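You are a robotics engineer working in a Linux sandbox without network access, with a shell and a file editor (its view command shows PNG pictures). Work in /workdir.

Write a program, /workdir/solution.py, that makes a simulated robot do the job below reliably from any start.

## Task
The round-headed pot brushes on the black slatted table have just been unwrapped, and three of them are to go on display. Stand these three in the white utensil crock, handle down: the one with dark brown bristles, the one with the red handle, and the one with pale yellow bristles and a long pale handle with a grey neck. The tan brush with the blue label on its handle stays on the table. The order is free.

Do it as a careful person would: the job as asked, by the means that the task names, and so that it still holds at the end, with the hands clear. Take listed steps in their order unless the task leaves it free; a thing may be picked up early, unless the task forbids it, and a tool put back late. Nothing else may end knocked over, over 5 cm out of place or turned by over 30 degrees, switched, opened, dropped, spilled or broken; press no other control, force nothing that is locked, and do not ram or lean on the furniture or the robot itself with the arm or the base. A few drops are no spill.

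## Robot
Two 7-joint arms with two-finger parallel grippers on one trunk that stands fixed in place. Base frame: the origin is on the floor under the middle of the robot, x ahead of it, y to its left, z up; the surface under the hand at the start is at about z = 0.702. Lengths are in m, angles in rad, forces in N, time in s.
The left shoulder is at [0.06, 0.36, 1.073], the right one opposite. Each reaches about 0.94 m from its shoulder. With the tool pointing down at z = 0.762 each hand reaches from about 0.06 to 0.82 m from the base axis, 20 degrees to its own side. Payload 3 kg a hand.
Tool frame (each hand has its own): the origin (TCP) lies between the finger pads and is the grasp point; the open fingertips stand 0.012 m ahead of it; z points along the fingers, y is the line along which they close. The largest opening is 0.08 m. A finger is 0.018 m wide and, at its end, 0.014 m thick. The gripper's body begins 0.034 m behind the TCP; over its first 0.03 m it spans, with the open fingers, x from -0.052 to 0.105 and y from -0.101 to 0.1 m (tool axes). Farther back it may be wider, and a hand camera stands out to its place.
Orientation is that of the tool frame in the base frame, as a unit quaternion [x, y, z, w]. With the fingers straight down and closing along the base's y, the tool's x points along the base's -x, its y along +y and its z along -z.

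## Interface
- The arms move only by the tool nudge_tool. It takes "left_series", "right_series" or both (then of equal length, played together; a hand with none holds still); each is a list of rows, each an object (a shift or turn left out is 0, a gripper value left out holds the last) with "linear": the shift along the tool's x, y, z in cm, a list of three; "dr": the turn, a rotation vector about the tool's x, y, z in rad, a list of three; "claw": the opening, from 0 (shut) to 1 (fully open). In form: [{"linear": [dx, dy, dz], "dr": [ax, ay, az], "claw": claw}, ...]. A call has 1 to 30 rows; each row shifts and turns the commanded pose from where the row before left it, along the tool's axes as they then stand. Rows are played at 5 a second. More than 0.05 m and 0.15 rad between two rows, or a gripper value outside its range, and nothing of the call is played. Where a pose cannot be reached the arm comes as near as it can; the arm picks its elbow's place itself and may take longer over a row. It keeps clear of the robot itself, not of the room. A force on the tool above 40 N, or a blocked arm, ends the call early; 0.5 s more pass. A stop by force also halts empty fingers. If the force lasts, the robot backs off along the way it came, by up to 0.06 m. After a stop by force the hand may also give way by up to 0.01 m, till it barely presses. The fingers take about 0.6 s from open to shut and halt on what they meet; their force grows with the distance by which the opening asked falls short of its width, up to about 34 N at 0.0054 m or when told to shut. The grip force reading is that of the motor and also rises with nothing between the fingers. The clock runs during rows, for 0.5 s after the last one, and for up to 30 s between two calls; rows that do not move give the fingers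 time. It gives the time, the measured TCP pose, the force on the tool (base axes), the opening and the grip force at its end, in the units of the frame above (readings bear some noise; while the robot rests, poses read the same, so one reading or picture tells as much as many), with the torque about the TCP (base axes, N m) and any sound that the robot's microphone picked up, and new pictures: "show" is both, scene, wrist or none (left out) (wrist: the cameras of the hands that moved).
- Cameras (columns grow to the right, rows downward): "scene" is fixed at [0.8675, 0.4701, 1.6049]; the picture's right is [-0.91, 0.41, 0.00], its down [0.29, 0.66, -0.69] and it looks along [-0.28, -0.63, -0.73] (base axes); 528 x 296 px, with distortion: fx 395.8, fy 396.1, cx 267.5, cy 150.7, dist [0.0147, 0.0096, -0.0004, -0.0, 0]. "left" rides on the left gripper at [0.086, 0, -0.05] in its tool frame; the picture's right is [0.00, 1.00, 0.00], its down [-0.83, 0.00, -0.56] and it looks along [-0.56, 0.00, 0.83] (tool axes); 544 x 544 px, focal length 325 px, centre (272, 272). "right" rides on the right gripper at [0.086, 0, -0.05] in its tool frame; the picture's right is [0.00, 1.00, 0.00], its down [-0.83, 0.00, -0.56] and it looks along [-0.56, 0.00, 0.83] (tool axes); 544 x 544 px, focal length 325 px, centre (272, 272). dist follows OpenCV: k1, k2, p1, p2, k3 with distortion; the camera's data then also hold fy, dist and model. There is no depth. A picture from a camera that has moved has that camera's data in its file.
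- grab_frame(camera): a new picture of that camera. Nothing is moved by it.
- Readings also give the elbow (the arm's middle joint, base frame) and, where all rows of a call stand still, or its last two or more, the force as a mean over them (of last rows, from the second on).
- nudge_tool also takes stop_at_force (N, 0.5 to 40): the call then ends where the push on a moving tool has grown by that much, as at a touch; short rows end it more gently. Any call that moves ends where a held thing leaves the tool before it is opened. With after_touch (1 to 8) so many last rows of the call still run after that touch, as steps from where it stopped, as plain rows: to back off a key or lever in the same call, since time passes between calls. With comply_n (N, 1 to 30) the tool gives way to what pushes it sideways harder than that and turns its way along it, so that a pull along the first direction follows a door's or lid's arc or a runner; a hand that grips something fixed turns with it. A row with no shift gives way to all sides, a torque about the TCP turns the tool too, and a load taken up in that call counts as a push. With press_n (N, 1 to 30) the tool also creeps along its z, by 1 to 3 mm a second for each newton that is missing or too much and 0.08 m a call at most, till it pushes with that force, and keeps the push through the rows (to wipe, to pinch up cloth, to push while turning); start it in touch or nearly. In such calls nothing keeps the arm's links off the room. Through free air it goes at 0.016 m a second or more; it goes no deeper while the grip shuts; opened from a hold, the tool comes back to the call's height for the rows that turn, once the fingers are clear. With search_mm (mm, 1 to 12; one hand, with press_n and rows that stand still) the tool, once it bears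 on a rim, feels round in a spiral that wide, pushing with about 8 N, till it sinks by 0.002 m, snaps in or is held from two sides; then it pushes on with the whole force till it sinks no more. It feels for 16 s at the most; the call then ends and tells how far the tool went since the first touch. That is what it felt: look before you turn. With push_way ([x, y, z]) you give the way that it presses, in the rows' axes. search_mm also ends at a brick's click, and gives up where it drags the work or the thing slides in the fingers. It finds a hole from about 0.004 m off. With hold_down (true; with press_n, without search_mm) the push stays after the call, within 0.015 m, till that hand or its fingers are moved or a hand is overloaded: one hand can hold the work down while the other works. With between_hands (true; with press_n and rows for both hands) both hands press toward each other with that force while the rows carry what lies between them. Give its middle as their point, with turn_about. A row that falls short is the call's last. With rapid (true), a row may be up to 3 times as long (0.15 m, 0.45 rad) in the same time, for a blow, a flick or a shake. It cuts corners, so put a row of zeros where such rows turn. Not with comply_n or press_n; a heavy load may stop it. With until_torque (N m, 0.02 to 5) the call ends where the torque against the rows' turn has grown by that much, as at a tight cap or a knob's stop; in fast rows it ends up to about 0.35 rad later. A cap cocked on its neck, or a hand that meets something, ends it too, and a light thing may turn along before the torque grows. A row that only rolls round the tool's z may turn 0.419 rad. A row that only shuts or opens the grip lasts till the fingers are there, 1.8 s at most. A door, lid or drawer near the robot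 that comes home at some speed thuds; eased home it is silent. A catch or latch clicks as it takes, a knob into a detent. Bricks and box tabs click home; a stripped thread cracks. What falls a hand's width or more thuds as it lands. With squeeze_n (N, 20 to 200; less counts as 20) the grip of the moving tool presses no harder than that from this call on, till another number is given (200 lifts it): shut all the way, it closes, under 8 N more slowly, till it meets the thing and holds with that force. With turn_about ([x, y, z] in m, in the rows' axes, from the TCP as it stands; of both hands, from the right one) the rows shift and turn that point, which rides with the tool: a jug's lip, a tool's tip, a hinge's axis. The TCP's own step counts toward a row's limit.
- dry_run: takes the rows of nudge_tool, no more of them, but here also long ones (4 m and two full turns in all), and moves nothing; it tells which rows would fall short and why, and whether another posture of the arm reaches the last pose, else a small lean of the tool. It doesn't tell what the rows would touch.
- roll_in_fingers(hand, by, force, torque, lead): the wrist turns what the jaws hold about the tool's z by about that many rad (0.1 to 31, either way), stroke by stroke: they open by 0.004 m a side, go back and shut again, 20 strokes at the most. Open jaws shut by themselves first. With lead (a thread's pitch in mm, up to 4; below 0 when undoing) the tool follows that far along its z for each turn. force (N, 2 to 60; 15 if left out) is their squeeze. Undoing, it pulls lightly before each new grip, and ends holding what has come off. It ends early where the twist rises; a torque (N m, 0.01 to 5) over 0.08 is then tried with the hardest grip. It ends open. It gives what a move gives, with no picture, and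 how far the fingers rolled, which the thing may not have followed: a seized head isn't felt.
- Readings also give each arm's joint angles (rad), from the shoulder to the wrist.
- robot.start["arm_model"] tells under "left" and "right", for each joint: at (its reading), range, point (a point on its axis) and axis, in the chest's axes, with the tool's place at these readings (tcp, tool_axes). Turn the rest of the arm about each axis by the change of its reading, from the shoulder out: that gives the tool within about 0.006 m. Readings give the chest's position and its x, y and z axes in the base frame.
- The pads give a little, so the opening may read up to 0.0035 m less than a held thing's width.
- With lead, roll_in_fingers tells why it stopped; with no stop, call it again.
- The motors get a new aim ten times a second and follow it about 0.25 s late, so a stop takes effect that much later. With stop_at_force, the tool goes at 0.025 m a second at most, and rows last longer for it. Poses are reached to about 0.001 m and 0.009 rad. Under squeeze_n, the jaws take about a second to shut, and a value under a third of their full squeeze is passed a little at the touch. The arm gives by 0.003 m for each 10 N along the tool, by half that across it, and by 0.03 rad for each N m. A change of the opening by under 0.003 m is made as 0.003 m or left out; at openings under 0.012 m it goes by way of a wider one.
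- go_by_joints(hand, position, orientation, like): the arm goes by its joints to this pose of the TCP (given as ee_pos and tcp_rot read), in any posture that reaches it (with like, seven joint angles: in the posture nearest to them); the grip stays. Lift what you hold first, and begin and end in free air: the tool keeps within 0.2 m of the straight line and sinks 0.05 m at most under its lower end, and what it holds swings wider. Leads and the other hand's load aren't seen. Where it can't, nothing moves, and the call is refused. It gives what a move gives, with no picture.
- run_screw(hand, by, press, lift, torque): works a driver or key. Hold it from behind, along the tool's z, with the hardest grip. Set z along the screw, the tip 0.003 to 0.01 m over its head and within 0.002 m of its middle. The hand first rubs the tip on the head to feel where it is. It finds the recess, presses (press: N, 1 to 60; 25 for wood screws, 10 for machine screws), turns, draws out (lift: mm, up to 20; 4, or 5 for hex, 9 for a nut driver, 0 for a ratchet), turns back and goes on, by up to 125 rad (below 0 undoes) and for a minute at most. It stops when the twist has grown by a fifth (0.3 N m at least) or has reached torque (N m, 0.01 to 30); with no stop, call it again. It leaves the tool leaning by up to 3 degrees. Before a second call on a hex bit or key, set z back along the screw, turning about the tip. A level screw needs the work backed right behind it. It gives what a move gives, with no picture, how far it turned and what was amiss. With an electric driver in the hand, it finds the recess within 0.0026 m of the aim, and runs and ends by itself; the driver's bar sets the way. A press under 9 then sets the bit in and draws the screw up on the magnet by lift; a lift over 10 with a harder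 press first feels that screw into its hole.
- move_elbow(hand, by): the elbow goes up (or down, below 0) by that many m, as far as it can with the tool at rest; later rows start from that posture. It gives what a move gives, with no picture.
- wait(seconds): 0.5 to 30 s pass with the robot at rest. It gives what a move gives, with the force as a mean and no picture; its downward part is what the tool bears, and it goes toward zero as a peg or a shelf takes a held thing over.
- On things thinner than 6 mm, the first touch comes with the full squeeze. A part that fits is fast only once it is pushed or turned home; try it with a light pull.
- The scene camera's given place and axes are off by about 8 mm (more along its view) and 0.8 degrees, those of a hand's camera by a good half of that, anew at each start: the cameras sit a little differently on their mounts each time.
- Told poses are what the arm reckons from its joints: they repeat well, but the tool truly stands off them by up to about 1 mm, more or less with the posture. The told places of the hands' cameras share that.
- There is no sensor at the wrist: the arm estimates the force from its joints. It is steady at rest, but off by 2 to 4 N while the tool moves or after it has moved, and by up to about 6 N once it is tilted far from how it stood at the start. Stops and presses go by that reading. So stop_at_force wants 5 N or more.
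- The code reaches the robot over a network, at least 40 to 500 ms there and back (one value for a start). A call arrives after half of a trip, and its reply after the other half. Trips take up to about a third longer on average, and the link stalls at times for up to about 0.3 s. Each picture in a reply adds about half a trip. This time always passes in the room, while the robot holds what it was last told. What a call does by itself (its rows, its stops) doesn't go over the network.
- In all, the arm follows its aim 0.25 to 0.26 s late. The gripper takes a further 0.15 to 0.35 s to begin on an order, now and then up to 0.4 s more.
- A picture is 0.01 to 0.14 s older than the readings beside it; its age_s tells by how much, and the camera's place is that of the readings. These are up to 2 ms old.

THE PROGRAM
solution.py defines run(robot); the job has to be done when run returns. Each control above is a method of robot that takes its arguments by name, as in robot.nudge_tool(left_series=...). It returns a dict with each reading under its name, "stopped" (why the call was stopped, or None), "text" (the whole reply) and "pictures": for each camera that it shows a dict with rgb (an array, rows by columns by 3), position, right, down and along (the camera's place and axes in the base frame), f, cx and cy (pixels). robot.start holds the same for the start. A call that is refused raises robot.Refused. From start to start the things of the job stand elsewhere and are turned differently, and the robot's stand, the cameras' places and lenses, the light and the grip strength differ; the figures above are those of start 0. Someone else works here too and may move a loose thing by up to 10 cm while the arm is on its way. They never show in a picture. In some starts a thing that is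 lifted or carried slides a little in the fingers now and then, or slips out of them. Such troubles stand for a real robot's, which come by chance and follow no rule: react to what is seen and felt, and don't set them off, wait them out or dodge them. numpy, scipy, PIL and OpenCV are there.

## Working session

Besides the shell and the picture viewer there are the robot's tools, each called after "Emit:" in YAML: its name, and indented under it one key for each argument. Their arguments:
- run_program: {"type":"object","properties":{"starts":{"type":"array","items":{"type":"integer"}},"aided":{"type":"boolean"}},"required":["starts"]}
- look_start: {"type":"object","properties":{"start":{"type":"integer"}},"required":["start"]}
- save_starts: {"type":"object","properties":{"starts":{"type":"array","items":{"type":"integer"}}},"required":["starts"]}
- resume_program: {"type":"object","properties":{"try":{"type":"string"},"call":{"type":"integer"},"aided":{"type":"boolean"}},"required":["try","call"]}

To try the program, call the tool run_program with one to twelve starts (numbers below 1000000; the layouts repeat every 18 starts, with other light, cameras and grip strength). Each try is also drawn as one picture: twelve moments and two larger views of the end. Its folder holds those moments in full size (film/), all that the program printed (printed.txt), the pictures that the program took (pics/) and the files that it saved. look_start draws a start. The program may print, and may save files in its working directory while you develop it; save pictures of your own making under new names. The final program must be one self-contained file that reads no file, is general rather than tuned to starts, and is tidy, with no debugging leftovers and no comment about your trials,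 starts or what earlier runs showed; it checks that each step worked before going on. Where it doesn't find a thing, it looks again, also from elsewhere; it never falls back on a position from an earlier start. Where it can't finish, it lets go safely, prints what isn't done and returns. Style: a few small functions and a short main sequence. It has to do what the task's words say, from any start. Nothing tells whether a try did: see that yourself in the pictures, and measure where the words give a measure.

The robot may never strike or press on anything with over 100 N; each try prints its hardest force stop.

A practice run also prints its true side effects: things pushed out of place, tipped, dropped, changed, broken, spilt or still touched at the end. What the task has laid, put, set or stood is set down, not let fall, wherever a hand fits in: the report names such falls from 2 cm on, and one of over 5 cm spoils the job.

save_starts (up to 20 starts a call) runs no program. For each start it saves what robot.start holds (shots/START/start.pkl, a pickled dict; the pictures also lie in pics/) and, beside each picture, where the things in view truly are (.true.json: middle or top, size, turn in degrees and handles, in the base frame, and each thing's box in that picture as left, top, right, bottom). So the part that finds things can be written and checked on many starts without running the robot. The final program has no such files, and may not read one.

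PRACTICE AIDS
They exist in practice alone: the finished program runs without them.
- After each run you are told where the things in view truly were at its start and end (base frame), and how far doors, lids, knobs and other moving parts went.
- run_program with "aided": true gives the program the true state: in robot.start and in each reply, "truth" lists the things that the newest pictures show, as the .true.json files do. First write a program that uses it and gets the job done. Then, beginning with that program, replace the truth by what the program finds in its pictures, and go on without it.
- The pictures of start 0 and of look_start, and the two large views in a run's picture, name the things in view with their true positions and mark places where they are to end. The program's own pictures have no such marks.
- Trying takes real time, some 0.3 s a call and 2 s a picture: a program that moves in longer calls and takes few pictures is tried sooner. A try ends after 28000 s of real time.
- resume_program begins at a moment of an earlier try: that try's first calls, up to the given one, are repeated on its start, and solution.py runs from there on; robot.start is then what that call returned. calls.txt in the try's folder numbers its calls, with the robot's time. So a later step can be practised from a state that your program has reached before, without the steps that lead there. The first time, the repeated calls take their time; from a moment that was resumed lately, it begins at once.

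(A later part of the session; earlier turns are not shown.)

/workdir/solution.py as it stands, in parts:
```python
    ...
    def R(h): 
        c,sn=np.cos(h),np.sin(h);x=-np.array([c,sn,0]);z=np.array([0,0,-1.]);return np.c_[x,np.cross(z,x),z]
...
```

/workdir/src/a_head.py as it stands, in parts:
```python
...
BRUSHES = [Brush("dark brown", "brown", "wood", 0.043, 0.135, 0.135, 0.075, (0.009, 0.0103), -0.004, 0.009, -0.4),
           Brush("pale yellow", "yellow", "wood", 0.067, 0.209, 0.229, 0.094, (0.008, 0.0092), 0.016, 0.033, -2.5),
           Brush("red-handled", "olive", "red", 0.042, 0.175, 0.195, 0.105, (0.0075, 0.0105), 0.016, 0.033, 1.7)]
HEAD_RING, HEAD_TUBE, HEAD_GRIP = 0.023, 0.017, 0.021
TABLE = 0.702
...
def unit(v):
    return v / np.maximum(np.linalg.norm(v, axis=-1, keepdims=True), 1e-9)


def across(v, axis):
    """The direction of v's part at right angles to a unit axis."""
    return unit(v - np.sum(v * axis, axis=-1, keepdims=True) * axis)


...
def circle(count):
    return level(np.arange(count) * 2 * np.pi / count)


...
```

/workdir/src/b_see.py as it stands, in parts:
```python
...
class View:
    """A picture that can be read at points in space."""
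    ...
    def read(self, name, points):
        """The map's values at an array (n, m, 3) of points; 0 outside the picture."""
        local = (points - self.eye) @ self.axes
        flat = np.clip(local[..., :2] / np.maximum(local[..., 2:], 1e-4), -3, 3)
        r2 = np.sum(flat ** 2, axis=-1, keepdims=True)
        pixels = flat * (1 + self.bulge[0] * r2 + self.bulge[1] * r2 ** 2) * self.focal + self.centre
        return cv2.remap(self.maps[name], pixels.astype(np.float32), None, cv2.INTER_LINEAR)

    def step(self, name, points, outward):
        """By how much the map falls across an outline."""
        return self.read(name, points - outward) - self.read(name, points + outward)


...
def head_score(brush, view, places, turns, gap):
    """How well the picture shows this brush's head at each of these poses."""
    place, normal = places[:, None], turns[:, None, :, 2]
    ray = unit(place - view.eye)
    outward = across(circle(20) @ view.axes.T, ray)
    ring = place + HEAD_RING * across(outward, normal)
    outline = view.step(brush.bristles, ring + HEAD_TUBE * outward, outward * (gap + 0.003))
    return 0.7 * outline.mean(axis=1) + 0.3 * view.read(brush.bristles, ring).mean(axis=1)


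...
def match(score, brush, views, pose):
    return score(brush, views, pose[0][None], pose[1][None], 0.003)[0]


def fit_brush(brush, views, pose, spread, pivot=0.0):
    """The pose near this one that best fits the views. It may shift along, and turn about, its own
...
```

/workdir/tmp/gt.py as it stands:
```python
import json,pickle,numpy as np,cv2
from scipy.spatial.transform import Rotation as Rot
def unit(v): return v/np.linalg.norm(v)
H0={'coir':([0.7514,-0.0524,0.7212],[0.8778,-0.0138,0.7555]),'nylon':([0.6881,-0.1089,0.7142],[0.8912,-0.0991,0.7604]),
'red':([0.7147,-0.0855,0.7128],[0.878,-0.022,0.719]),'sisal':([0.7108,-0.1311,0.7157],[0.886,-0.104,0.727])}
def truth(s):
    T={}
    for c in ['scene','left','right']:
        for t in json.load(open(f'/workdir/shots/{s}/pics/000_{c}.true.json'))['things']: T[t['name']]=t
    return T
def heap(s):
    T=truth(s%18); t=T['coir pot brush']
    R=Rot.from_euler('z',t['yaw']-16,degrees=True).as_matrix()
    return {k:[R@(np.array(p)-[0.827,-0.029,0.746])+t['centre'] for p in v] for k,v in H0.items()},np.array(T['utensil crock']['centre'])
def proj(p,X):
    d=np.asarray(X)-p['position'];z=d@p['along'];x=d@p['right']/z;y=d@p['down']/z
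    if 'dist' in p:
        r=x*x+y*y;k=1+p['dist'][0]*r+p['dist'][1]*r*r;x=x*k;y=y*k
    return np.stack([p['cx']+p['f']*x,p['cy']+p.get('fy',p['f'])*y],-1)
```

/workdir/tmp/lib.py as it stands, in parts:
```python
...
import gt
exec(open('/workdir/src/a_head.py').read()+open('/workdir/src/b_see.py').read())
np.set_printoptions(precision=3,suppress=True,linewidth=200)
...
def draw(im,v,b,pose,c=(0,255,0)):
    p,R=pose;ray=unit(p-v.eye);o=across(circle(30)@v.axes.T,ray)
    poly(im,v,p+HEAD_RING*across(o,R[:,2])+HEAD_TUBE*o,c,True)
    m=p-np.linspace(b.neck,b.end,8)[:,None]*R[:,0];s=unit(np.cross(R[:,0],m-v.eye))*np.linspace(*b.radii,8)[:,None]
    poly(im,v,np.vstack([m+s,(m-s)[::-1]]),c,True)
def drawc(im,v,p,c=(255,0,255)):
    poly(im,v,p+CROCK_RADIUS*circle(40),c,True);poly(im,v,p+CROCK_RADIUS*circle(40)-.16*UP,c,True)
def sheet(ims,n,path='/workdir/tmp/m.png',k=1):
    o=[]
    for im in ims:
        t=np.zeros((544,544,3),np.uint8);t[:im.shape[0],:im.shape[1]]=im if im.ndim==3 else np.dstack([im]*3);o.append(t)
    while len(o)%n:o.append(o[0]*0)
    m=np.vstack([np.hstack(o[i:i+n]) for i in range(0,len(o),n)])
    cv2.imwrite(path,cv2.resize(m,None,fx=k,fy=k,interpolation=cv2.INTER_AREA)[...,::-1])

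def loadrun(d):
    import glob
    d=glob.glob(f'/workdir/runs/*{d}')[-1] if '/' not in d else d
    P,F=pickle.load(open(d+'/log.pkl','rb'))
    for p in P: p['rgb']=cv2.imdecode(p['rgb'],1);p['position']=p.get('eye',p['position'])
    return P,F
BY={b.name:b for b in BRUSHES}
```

View /workdir/tmp/m.png

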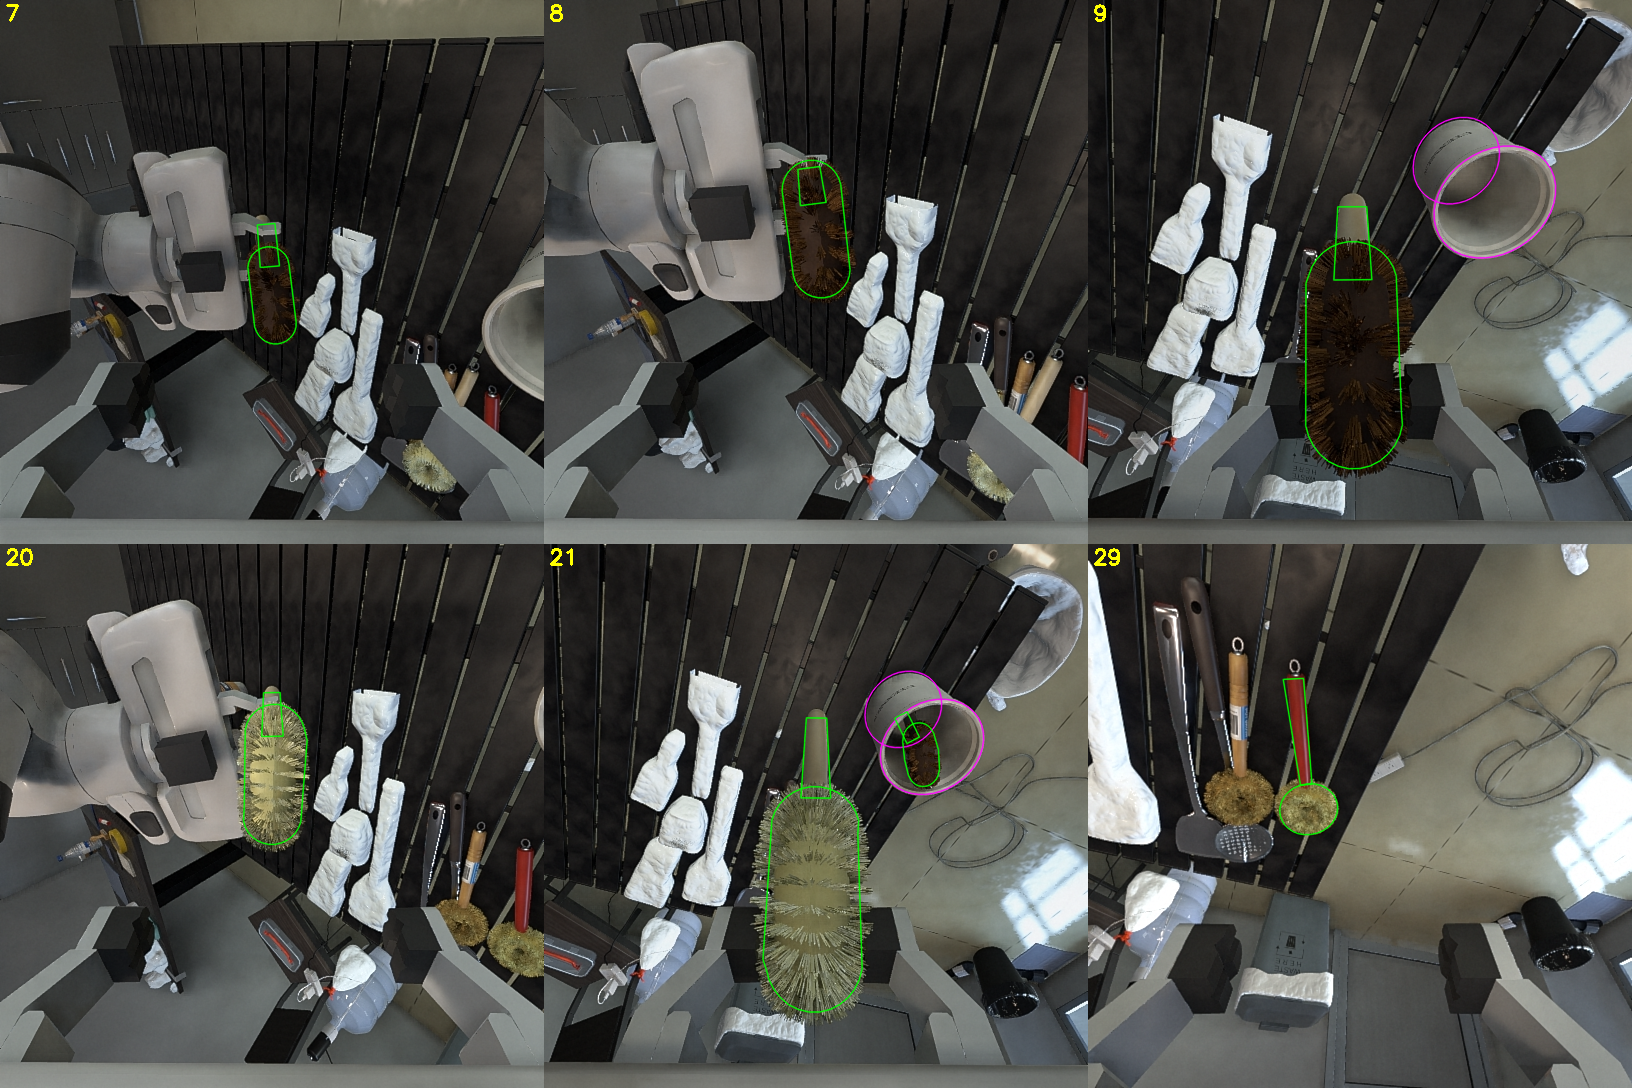

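```bash
cd /workdir && python3 - <<'E'
s=open('src/b_see.py').read()
s=s.replace('''    ray = unit(place - view.eye)
    outward = across(circle(20) @ view.axes.T, ray)
    ring = place + HEAD_RING * across(outward, normal)
''','''    ray = place - view.eye
    outward = across(circle(20) @ view.axes.T, unit(ray))
    extent = HEAD_TUBE + HEAD_RING * np.sqrt(np.abs(1 - np.sum(outward * normal, axis=-1, keepdims=True) ** 2))
    outward = unit(outward - extent * ray / np.sum(ray ** 2, axis=-1, keepdims=True))
    ring = place + HEAD_RING * across(outward, normal)
''')
open('src/b_see.py','w').write(s)
s=open('tmp/lib.py').read()
s=s.replace("o=across(circle(30)@v.axes.T,ray)\n","o=across(circle(40)@v.axes.T,ray);o=unit(o-(HEAD_TUBE+HEAD_RING*np.sqrt(np.abs(1-(o@R[:,2])**2)))[:,None]*ray/np.linalg.norm(p-v.eye))\n")
s+='''
KEY={"dark brown":"coir pot","pale yellow":"nylon pot","red-handled":"red-h"}
def cerr(b,pose,p):
    t=next((t for t in p['truth'] or [] if t['name'].startswith(KEY[b.name])),None)
    return None if t is None else 1000*pose[1].T@(pose[0]-(t['size'][0]/2-.04)*pose[1][:,0]-t['centre'])
'''
open('tmp/lib.py','w').write(s)
E
cat > tmp/t4.py <<'E'
import lib
from lib import *
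import glob
cases=[]
for d in sorted(glob.glob('/workdir/runs/005*')):
    P,F=loadrun(d)
    for tag,n,vs,pose in F:
        if tag!='fit':continue
        kind='lying' if pose[0][2]<.8 and len(vs)==2 else 'offer' if len(vs)==2 else 'held' if len(vs)==1 else None
        if kind: cases.append((kind,BY[n],[View(P[i]) for i in vs],pose,P[vs[-1]]))
SP={'lying':([0.008,0.005,0.008,0.2,0.06,0.04],1),'offer':([0.01,0.003,0.004,0.2,0.1,0.03],1),'held':([0.005,0.004,0.001,0.01,0.02,0.08],0)}
for ring,tube in ((.023,.017),(.022,.019),(.023,.019),(.021,.019),(.024,.018)):
    lib.HEAD_RING,lib.HEAD_TUBE=ring,tube;res={}
    for kind,b,vs,pose,p in cases:
        sp,k=SP[kind]
        for _ in range(2): pose=fit_brush(b,vs,pose,sp,b.grip if k else -.021)
        e=cerr(b,pose,p)
        if e is not None: res.setdefault((kind,b.name),[]).append(np.r_[e,100*match(head_score,b,vs[-1],pose)])
    print(ring,tube)
    for k,v in sorted(res.items()): print('   ',k,len(v),np.round(np.mean(v,0),1),np.round(np.std(v,0),1))
E
python3 tmp/t4.py
```

```text
0.023 0.017
    ('held', 'dark brown') 3 [ 3.8  2.3 -0.2 84.1] [ 0.9  5.7  0.6 11.7]
    ('held', 'pale yellow') 2 [ 4.7  7.1  0.1 94.5] [1.6 0.4 0.2 1.9]
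    ('held', 'red-handled') 2 [ 3.   5.9 -1.2 97.3] [0.2 0.5 0.3 0.8]
    ('lying', 'dark brown') 5 [-0.9  1.6 -0.9 81.3] [1.1 0.5 1.1 7.6]
    ('lying', 'pale yellow') 3 [-3.2  1.  -0.1 84.5] [1.  1.  1.2 3.2]
    ('lying', 'red-handled') 8 [-0.8  2.2  0.5 81.4] [1.2 0.9 1.2 2.1]
    ('offer', 'dark brown') 3 [10.3  0.6 -0.1 96.8] [1.4 6.1 1.4 0.3]
    ('offer', 'pale yellow') 3 [11.6  6.1 -1.7 81.6] [0.9 1.5 1.4 2.5]
    ('offer', 'red-handled') 2 [ 7.3  4.3 -1.2 89.3] [4.3 2.8 0.  2.6]
0.022 0.019
    ('held', 'dark brown') 3 [ 2.6  3.1 -0.1 81.2] [2.9 3.6 0.7 9.1]
    ('held', 'pale yellow') 2 [ 3.1  5.8 -0.2 94.9] [2.3 1.  0.  1.1]
    ('held', 'red-handled') 2 [ 2.1  4.6 -1.3 97.7] [0.2 0.8 0.3 0.3]
    ('lying', 'dark brown') 5 [-0.7  1.6 -1.5 85.5] [1.4 0.8 0.9 4.2]
    ('lying', 'pale yellow') 3 [-3.1  1.1 -0.4 84.8] [1.  1.1 1.1 3.6]
    ('lying', 'red-handled') 8 [-1.7  1.3  0.8 83.3] [1.3 1.5 3.  2.8]
    ('offer', 'dark brown') 3 [ 7.5  0.9 -0.4 96.7] [3.3 4.8 0.8 3.6]
    ('offer', 'pale yellow') 3 [ 7.7  4.3 -1.5 82.4] [2.2 1.9 0.8 1.4]
    ('offer', 'red-handled') 2 [ 3.7  2.2 -1.6 88.8] [5.1 3.2 0.4 2.4]
0.023 0.019
    ('held', 'dark brown') 3 [-0.3  2.  -0.1 80.3] [ 2.3  1.8  0.8 11.6]
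    ('held', 'pale yellow') 2 [ 1.4  4.6 -0.1 94.4] [3.  1.3 0.  3. ]
    ('held', 'red-handled') 2 [ 1.6  3.6 -1.4 98. ] [1.4 0.6 0.3 0.1]
    ('lying', 'dark brown') 5 [-0.5  1.7 -1.6 88.3] [1.4 0.9 0.8 2.9]
    ('lying', 'pale yellow') 3 [-3.1  1.1 -0.5 86.7] [1.  1.2 1.  5.6]
    ('lying', 'red-handled') 8 [-1.3  1.3  0.5 84.6] [1.4 1.4 2.3 2.3]
    ('offer', 'dark brown') 3 [ 4.8 -0.7 -0.1 96.6] [2.5 4.1 0.9 3.1]
    ('offer', 'pale yellow') 3 [ 5.3  3.2 -1.2 83.3] [2.3 1.9 0.5 1.1]
    ('offer', 'red-handled') 2 [ 2.6  1.6 -1.4 91.3] [5.3 3.1 0.7 1.1]
0.021 0.019
    ('held', 'dark brown') 3 [ 3.4  3.5 -0.6 80.6] [0.9 5.1 0.4 7.7]
    ('held', 'pale yellow') 2 [ 5.1  7.1 -0.1 95.1] [2.4 1.  0.1 0.9]
    ('held', 'red-handled') 2 [ 2.5  5.7 -1.4 98.2] [0.2 0.5 0.3 0.3]
    ('lying', 'dark brown') 5 [-1.   1.6 -1.2 82.7] [1.2 0.7 1.  5. ]
    ('lying', 'pale yellow') 3 [-3.2  1.1 -0.2 84.6] [1.  1.  1.2 4. ]
    ('lying', 'red-handled') 8 [-1.1  2.2  0.7 81.5] [0.8 0.9 1.2 2.2]
    ('offer', 'dark brown') 3 [ 7.2  0.1  0.2 96.1] [1.7 5.2 1.3 4.7]
    ('offer', 'pale yellow') 3 [ 9.5  5.3 -1.8 81.3] [0.9 1.  1.  1.7]
    ('offer', 'red-handled') 2 [ 6.   3.6 -1.6 89.3] [4.9 3.  0.1 3.6]
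0.024 0.018
    ('held', 'dark brown') 3 [ 0.7  2.7 -0.1 82.8] [3.  3.1 0.9 9. ]
    ('held', 'pale yellow') 2 [ 3.1  5.2 -0.1 96.8] [0.9 0.5 0.1 0.2]
    ('held', 'red-handled') 2 [ 5.1  4.4 -1.2 98.1] [0.8 0.6 0.3 0.1]
    ('lying', 'dark brown') 5 [-0.5  1.6 -1.6 88.1] [1.4 0.9 0.8 2.6]
    ('lying', 'pale yellow') 3 [-3.1  1.1 -0.5 85.8] [1.  1.1 1.  5.7]
    ('lying', 'red-handled') 8 [-1.3  1.4  0.6 84.7] [1.5 1.  2.9 2.8]
    ('offer', 'dark brown') 3 [ 3.7 -0.4 -0.2 94.8] [2.2 3.2 0.9 4.2]
    ('offer', 'pale yellow') 3 [ 6.6  4.1 -1.3 83.6] [2.4 2.2 0.5 2.1]
    ('offer', 'red-handled') 2 [ 2.4  1.6 -1.4 91.1] [4.9 2.8 0.6 2. ]
```

```bash
cd /workdir && python3 - <<'E'
s=open('src/b_see.py').read()
s=s.replace('''    outline = view.step(brush.bristles, ring + HEAD_TUBE * outward, outward * (gap + 0.003))
    return 0.7 * outline.mean(axis=1) + 0.3 * view.read(brush.bristles, ring).mean(axis=1)''','''    outline = sum(view.step(brush.bristles, ring + HEAD_TUBE * outward, outward * width) for width in (2 * gap, 0.005))
    return 0.4 * outline.mean(axis=1) + 0.2 * view.read(brush.bristles, ring).mean(axis=1)''')
open('src/b_see.py','w').write(s)
s=open('tmp/t4.py').read()
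s=s.replace("((.023,.017),(.022,.019),(.023,.019),(.021,.019),(.024,.018))","((.023,.017),(.0245,.017),(.026,.017),(.023,.0185),(.0245,.0185),(.023,.02))")
s=s.replace("for k,v in sorted(res.items()): print('   ',k,len(v),np.round(np.mean(v,0),1),np.round(np.std(v,0),1))","for k,v in sorted(res.items()): print('   ',k[0],k[1][:4],len(v),np.round(np.mean(v,0),1),np.round(np.std(v,0)[:3],1),end='\\n' if k[1][0]=='r' else '')")
open('tmp/t4.py','w').write(s)
E
python3 tmp/t4.py
```

```text
0.023 0.017
    held dark 3 [ 3.7  2.3 -0.  85.9] [2.  4.7 0.5]    held pale 2 [ 5.3  6.3 -0.1 96.1] [0.6 0.2 0.1]    held red- 2 [ 4.7  4.8 -1.3 97.5] [0.1 0.6 0.2]
    lying dark 5 [-0.6  1.8 -0.6 78. ] [1.1 0.7 1. ]    lying pale 3 [-3.3  0.9  0.4 80.9] [1.  1.  1.6]    lying red- 8 [-0.7  2.2  0.8 78.4] [1.2 0.9 1.7]
    offer dark 3 [12.2  1.5 -0.5 96.5] [2.5 6.6 1.8]    offer pale 3 [11.5  6.2 -1.8 80.5] [2.2 1.7 1.8]    offer red- 2 [10.3  5.4 -2.1 89.1] [2.6 1.4 0.1]
0.0245 0.017
    held dark 3 [ 0.8  1.1 -0.1 88.9] [2.  3.3 0.6]    held pale 2 [ 2.2  4.2 -0.  96.3] [0.4 0.2 0.1]    held red- 2 [ 2.8  3.1 -1.3 98.4] [0.5 0.6 0.3]
    lying dark 5 [-0.7  1.5 -1.1 86. ] [1.4 0.7 1. ]    lying pale 3 [-3.3  1.  -0.  81.8] [1.  1.1 1.3]    lying red- 8 [-1.2  1.8  1.  80.2] [1.6 1.1 2.8]
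    offer dark 3 [ 6.   0.4 -0.3 95.1] [2.2 4.3 1.2]    offer pale 3 [ 6.8  4.3 -1.3 82.5] [1.6 1.8 0.8]    offer red- 2 [ 5.8  3.2 -1.5 90.8] [2.3 1.6 0.1]
0.026 0.017
    held dark 3 [ 1.  -0.4 -0.  86.8] [3.3 2.5 0.6]    held pale 2 [ 0.8  2.9 -0.1 94.8] [1.9 0.9 0.1]    held red- 2 [ 0.5  2.  -1.2 97.5] [0.  0.6 0.2]
    lying dark 5 [-0.3  1.6 -1.7 89.4] [1.2 0.9 0.6]    lying pale 3 [-3.2  1.2 -0.2 81.5] [1.  0.9 1.2]    lying red- 8 [-1.3  1.   0.2 82.3] [1.4 1.5 2.8]
    offer dark 3 [ 0.3 -0.3 -0.8 93.7] [2.2 1.8 1. ]    offer pale 3 [ 3.7  2.8 -1.3 81.1] [1.2 1.5 0.4]    offer red- 2 [ 1.7  1.4 -1.3 91.1] [1.6 1.  0. ]
0.023 0.0185
    held dark 3 [-0.3  0.9  0.1 83.9] [1.1 2.1 0.4]    held pale 2 [ 3.4  5.1 -0.4 94.2] [1.2 0.7 0.1]    held red- 2 [ 1.4  2.7 -1.2 98. ] [0.7 0.5 0.3]
    lying dark 5 [-0.6  1.6 -1.2 86.7] [1.4 0.7 1. ]    lying pale 3 [-3.2  1.  -0.1 82.1] [1.  1.1 1.3]    lying red- 8 [-1.8  1.5  0.9 81.9] [1.4 1.2 2.8]
    offer dark 3 [ 4.5 -0.  -0.6 96.8] [2.4 3.3 1.2]    offer pale 3 [ 6.2  3.9 -1.2 81.9] [2.3 1.8 0.7]    offer red- 2 [ 4.5  2.6 -1.4 90.3] [2.4 1.6 0.2]
0.0245 0.0185
    held dark 3 [ 0.3 -0.1  0.3 84.8] [2.6 1.8 0.4]    held pale 2 [ 0.6  2.3 -0.  98.2] [1.6 1.1 0.1]    held red- 2 [ 0.4  1.8 -1.2 98. ] [0.  0.4 0.2]
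    lying dark 5 [-0.1  1.5 -1.8 90.5] [1.1 1.  0.7]    lying pale 3 [-3.1  1.1 -0.3 82.5] [1.  1.1 1.2]    lying red- 8 [-1.3  0.9  0.1 82.3] [1.4 1.4 2.9]
    offer dark 3 [-0.1 -0.5 -0.7 96.7] [1.9 1.5 1. ]    offer pale 3 [ 2.4  2.2 -0.8 82.8] [1.1 1.6 0.3]    offer red- 2 [ 0.3  0.5 -1.1 91. ] [1.4 1.  0.2]
0.023 0.02
    held dark 3 [-0.2  1.3  0.  80.6] [1.5 1.4 0.5]    held pale 2 [-1.3  2.3  0.1 95.4] [1.3 0.9 0.1]    held red- 2 [-2.7  0.7 -0.9 97.7] [0.9 0.7 0.2]
    lying dark 5 [-0.2  1.5 -1.8 90.6] [1.2 1.1 0.8]    lying pale 3 [-3.2  1.  -0.4 83.5] [0.9 1.2 1.1]    lying red- 8 [-0.7  0.8 -0.4 82.5] [1.5 1.6 2.7]
    offer dark 3 [-2.1 -1.8 -1.1 96.5] [1.4 0.8 0.7]    offer pale 3 [ 0.9  1.5 -1.  83.3] [0.3 1.1 0.1]    offer red- 2 [-1.7 -0.3 -1.2 90.4] [1.9 1.3 0.1]
```

```bash
cd /workdir && sed -i 's/HEAD_RING, HEAD_TUBE, HEAD_GRIP = 0.023, 0.017, 0.021/HEAD_RING, HEAD_TUBE, HEAD_GRIP = 0.0245, 0.0187, 0.02/; s/0.067, 0.209, 0.229/0.067, 0.211, 0.229/' src/a_head.py && cat > tmp/t5.py <<'E'
from lib import *
ims=[];ms=[]
for d,idx in (('005_start181',(41,42)),('005_start180',(11,24))):
    P,F=loadrun(d)
    for i in idx:
        v=View(P[i]);im=P[i]['rgb'].copy()
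        for tag,n,vs,pose in F:
            if tag=='crock' and i in vs: drawc(im,v,pose)
        ims.append(im);m=v.maps;ms.append((255*np.dstack([m['white'],np.maximum(m['yellow'],m['olive']),np.maximum(m['brown'],m['red'])])).astype('u1'))
sheet(ims+ms,4,k=.75)
E
python3 tmp/t5.py; sed -n 222,248p runs/005_start181/log.txt | cut -c1-220
```

```text
131 nudge r t257 [ 0.773 -0.021  0.715] w 0.0359 F [-0.7, 0.4, 0.4] q [ 0.44  1.27 -0.    0.99  0.02  0.76 -0.07]   
132 nudge r t258 [ 0.773 -0.021  0.715] w 0.0184 F [-1.0, 0.3, 0.8] q [ 0.44  1.27 -0.    0.99  0.02  0.75 -0.07]   
133 nudge r t260 [ 0.765 -0.026  0.794] w 0.0184 F [-0.9, 0.6, -2.0] q [ 0.45  1.03 -0.01  1.21  0.01  0.76 -0.06]   
134 nudge r t262 [ 0.737 -0.043  1.036] w 0.0184 F [0.0, 1.2, -1.9] q [ 0.43  0.58  0.    1.36  0.01  1.06 -0.06]   
== hand_over right
    plan right [ 0.5   -0.285  1.078] z [-0.257  0.727 -0.636] x [-0.015 -0.661 -0.75 ] {'right': 2.38}
135 go_by r t266 [ 0.501 -0.286  1.078] w 0.0184 F [1.3, -0.7, -1.1] q [ 0.46 -0.1  -0.6   2.23  0.72  1.5  -2.04] like7 -1.94  
136 nudge l t267 [0.33  0.63  1.153] w 0.0799 F [-0.7, -2.3, 0.1] q [-0.8  -0.56  0.01  2.4   0.01  1.3  -0.01]   
137 go_by l t272 [ 0.42  -0.086  1.275] w 0.0799 F [-0.8, -1.6, 0.4] q [ 1.3  -0.3  -0.46  2.07  0.53  0.8   0.55] like7 0.56  
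138 pic 38 left
139 nudge l t273 [ 0.501 -0.113  1.246] w 0.0799 F [0.1, -3.9, 1.7] q [ 1.29 -0.01 -0.58  1.84  0.75  0.9   0.35]   
140 pic 39 left
    fit red-handled q [0.93 0.   0.63 0.47] [ 0.491 -0.188  1.16 ] [-0.024  0.764  0.644] [ 0.214 -0.626  0.75 ] ERR head [11  5 -3] grip [11  6  0] tip [11  7  3]
141 nudge l t278 [ 0.49  -0.172  1.174] w 0.0799 F [-1.1, -1.7, 1.8] q [ 1.3   0.12 -0.51  1.89  1.03  0.7   0.37]   
142 nudge l t280 [ 0.49  -0.172  1.174] w 0.0324 F [-0.2, -2.2, 1.1] q [ 1.3   0.12 -0.5   1.89  1.04  0.7   0.37]   
143 nudge r t281 [ 0.501 -0.284  1.079] w 0.0605 F [1.5, -0.1, -1.0] q [ 0.46 -0.1  -0.59  2.23  0.72  1.49 -2.04]   
144 nudge r t282 [ 0.529 -0.365  1.148] w 0.0605 F [1.1, 0.0, 0.3] q [ 0.37 -0.   -0.68  1.95  0.68  1.77 -2.05]   
145 go_by r t286 [ 0.33  -0.629  1.153] w 0.0605 F [0.8, 0.2, -0.2] q [-0.8  -0.56  0.02  2.4   0.01  1.3  -0.  ] like7 0.00  
== lower_into_crock left
== survey
    plan left [ 0.243 -0.188  1.236] z [ 0.  0. -1.] x [-0.924 -0.383 -0.   ] {'left': 1.43}
146 go_by l t288 [ 0.243 -0.189  1.236] w 0.0319 F [1.1, -1.3, -0.9] q [ 1.53  0.07 -0.3   1.57  0.02  1.51  1.63] like7 1.64  
147 pic 40 left
    crock q 0.37 [ 0.381 -0.282  0.862] ERR [1. 2.]
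    standing dark brown q 0.81 [ 0.406 -0.279  0.849] [0.191 0.003 0.982] [ 0.925  0.335 -0.181] ERR head [ 4 -2  2] grip [ 4 -3  5] tip [ 4 -5  7]
    standing pale yellow q 0.77 [ 0.32  -0.31   0.936] [-0.243 -0.083  0.966] [0.913 0.316 0.257] ERR head [ 2  6 -6] grip [1 7 2] tip [ 1 10 14]
    fit red-handled q [0.97 0.62 0.8 ] [ 0.241 -0.189  1.209] [-0.053 -0.038  0.998] [ 0.393 -0.919 -0.014] ERR head [11 11 -1] grip [11  6 -2] tip [11  2 -3]
```

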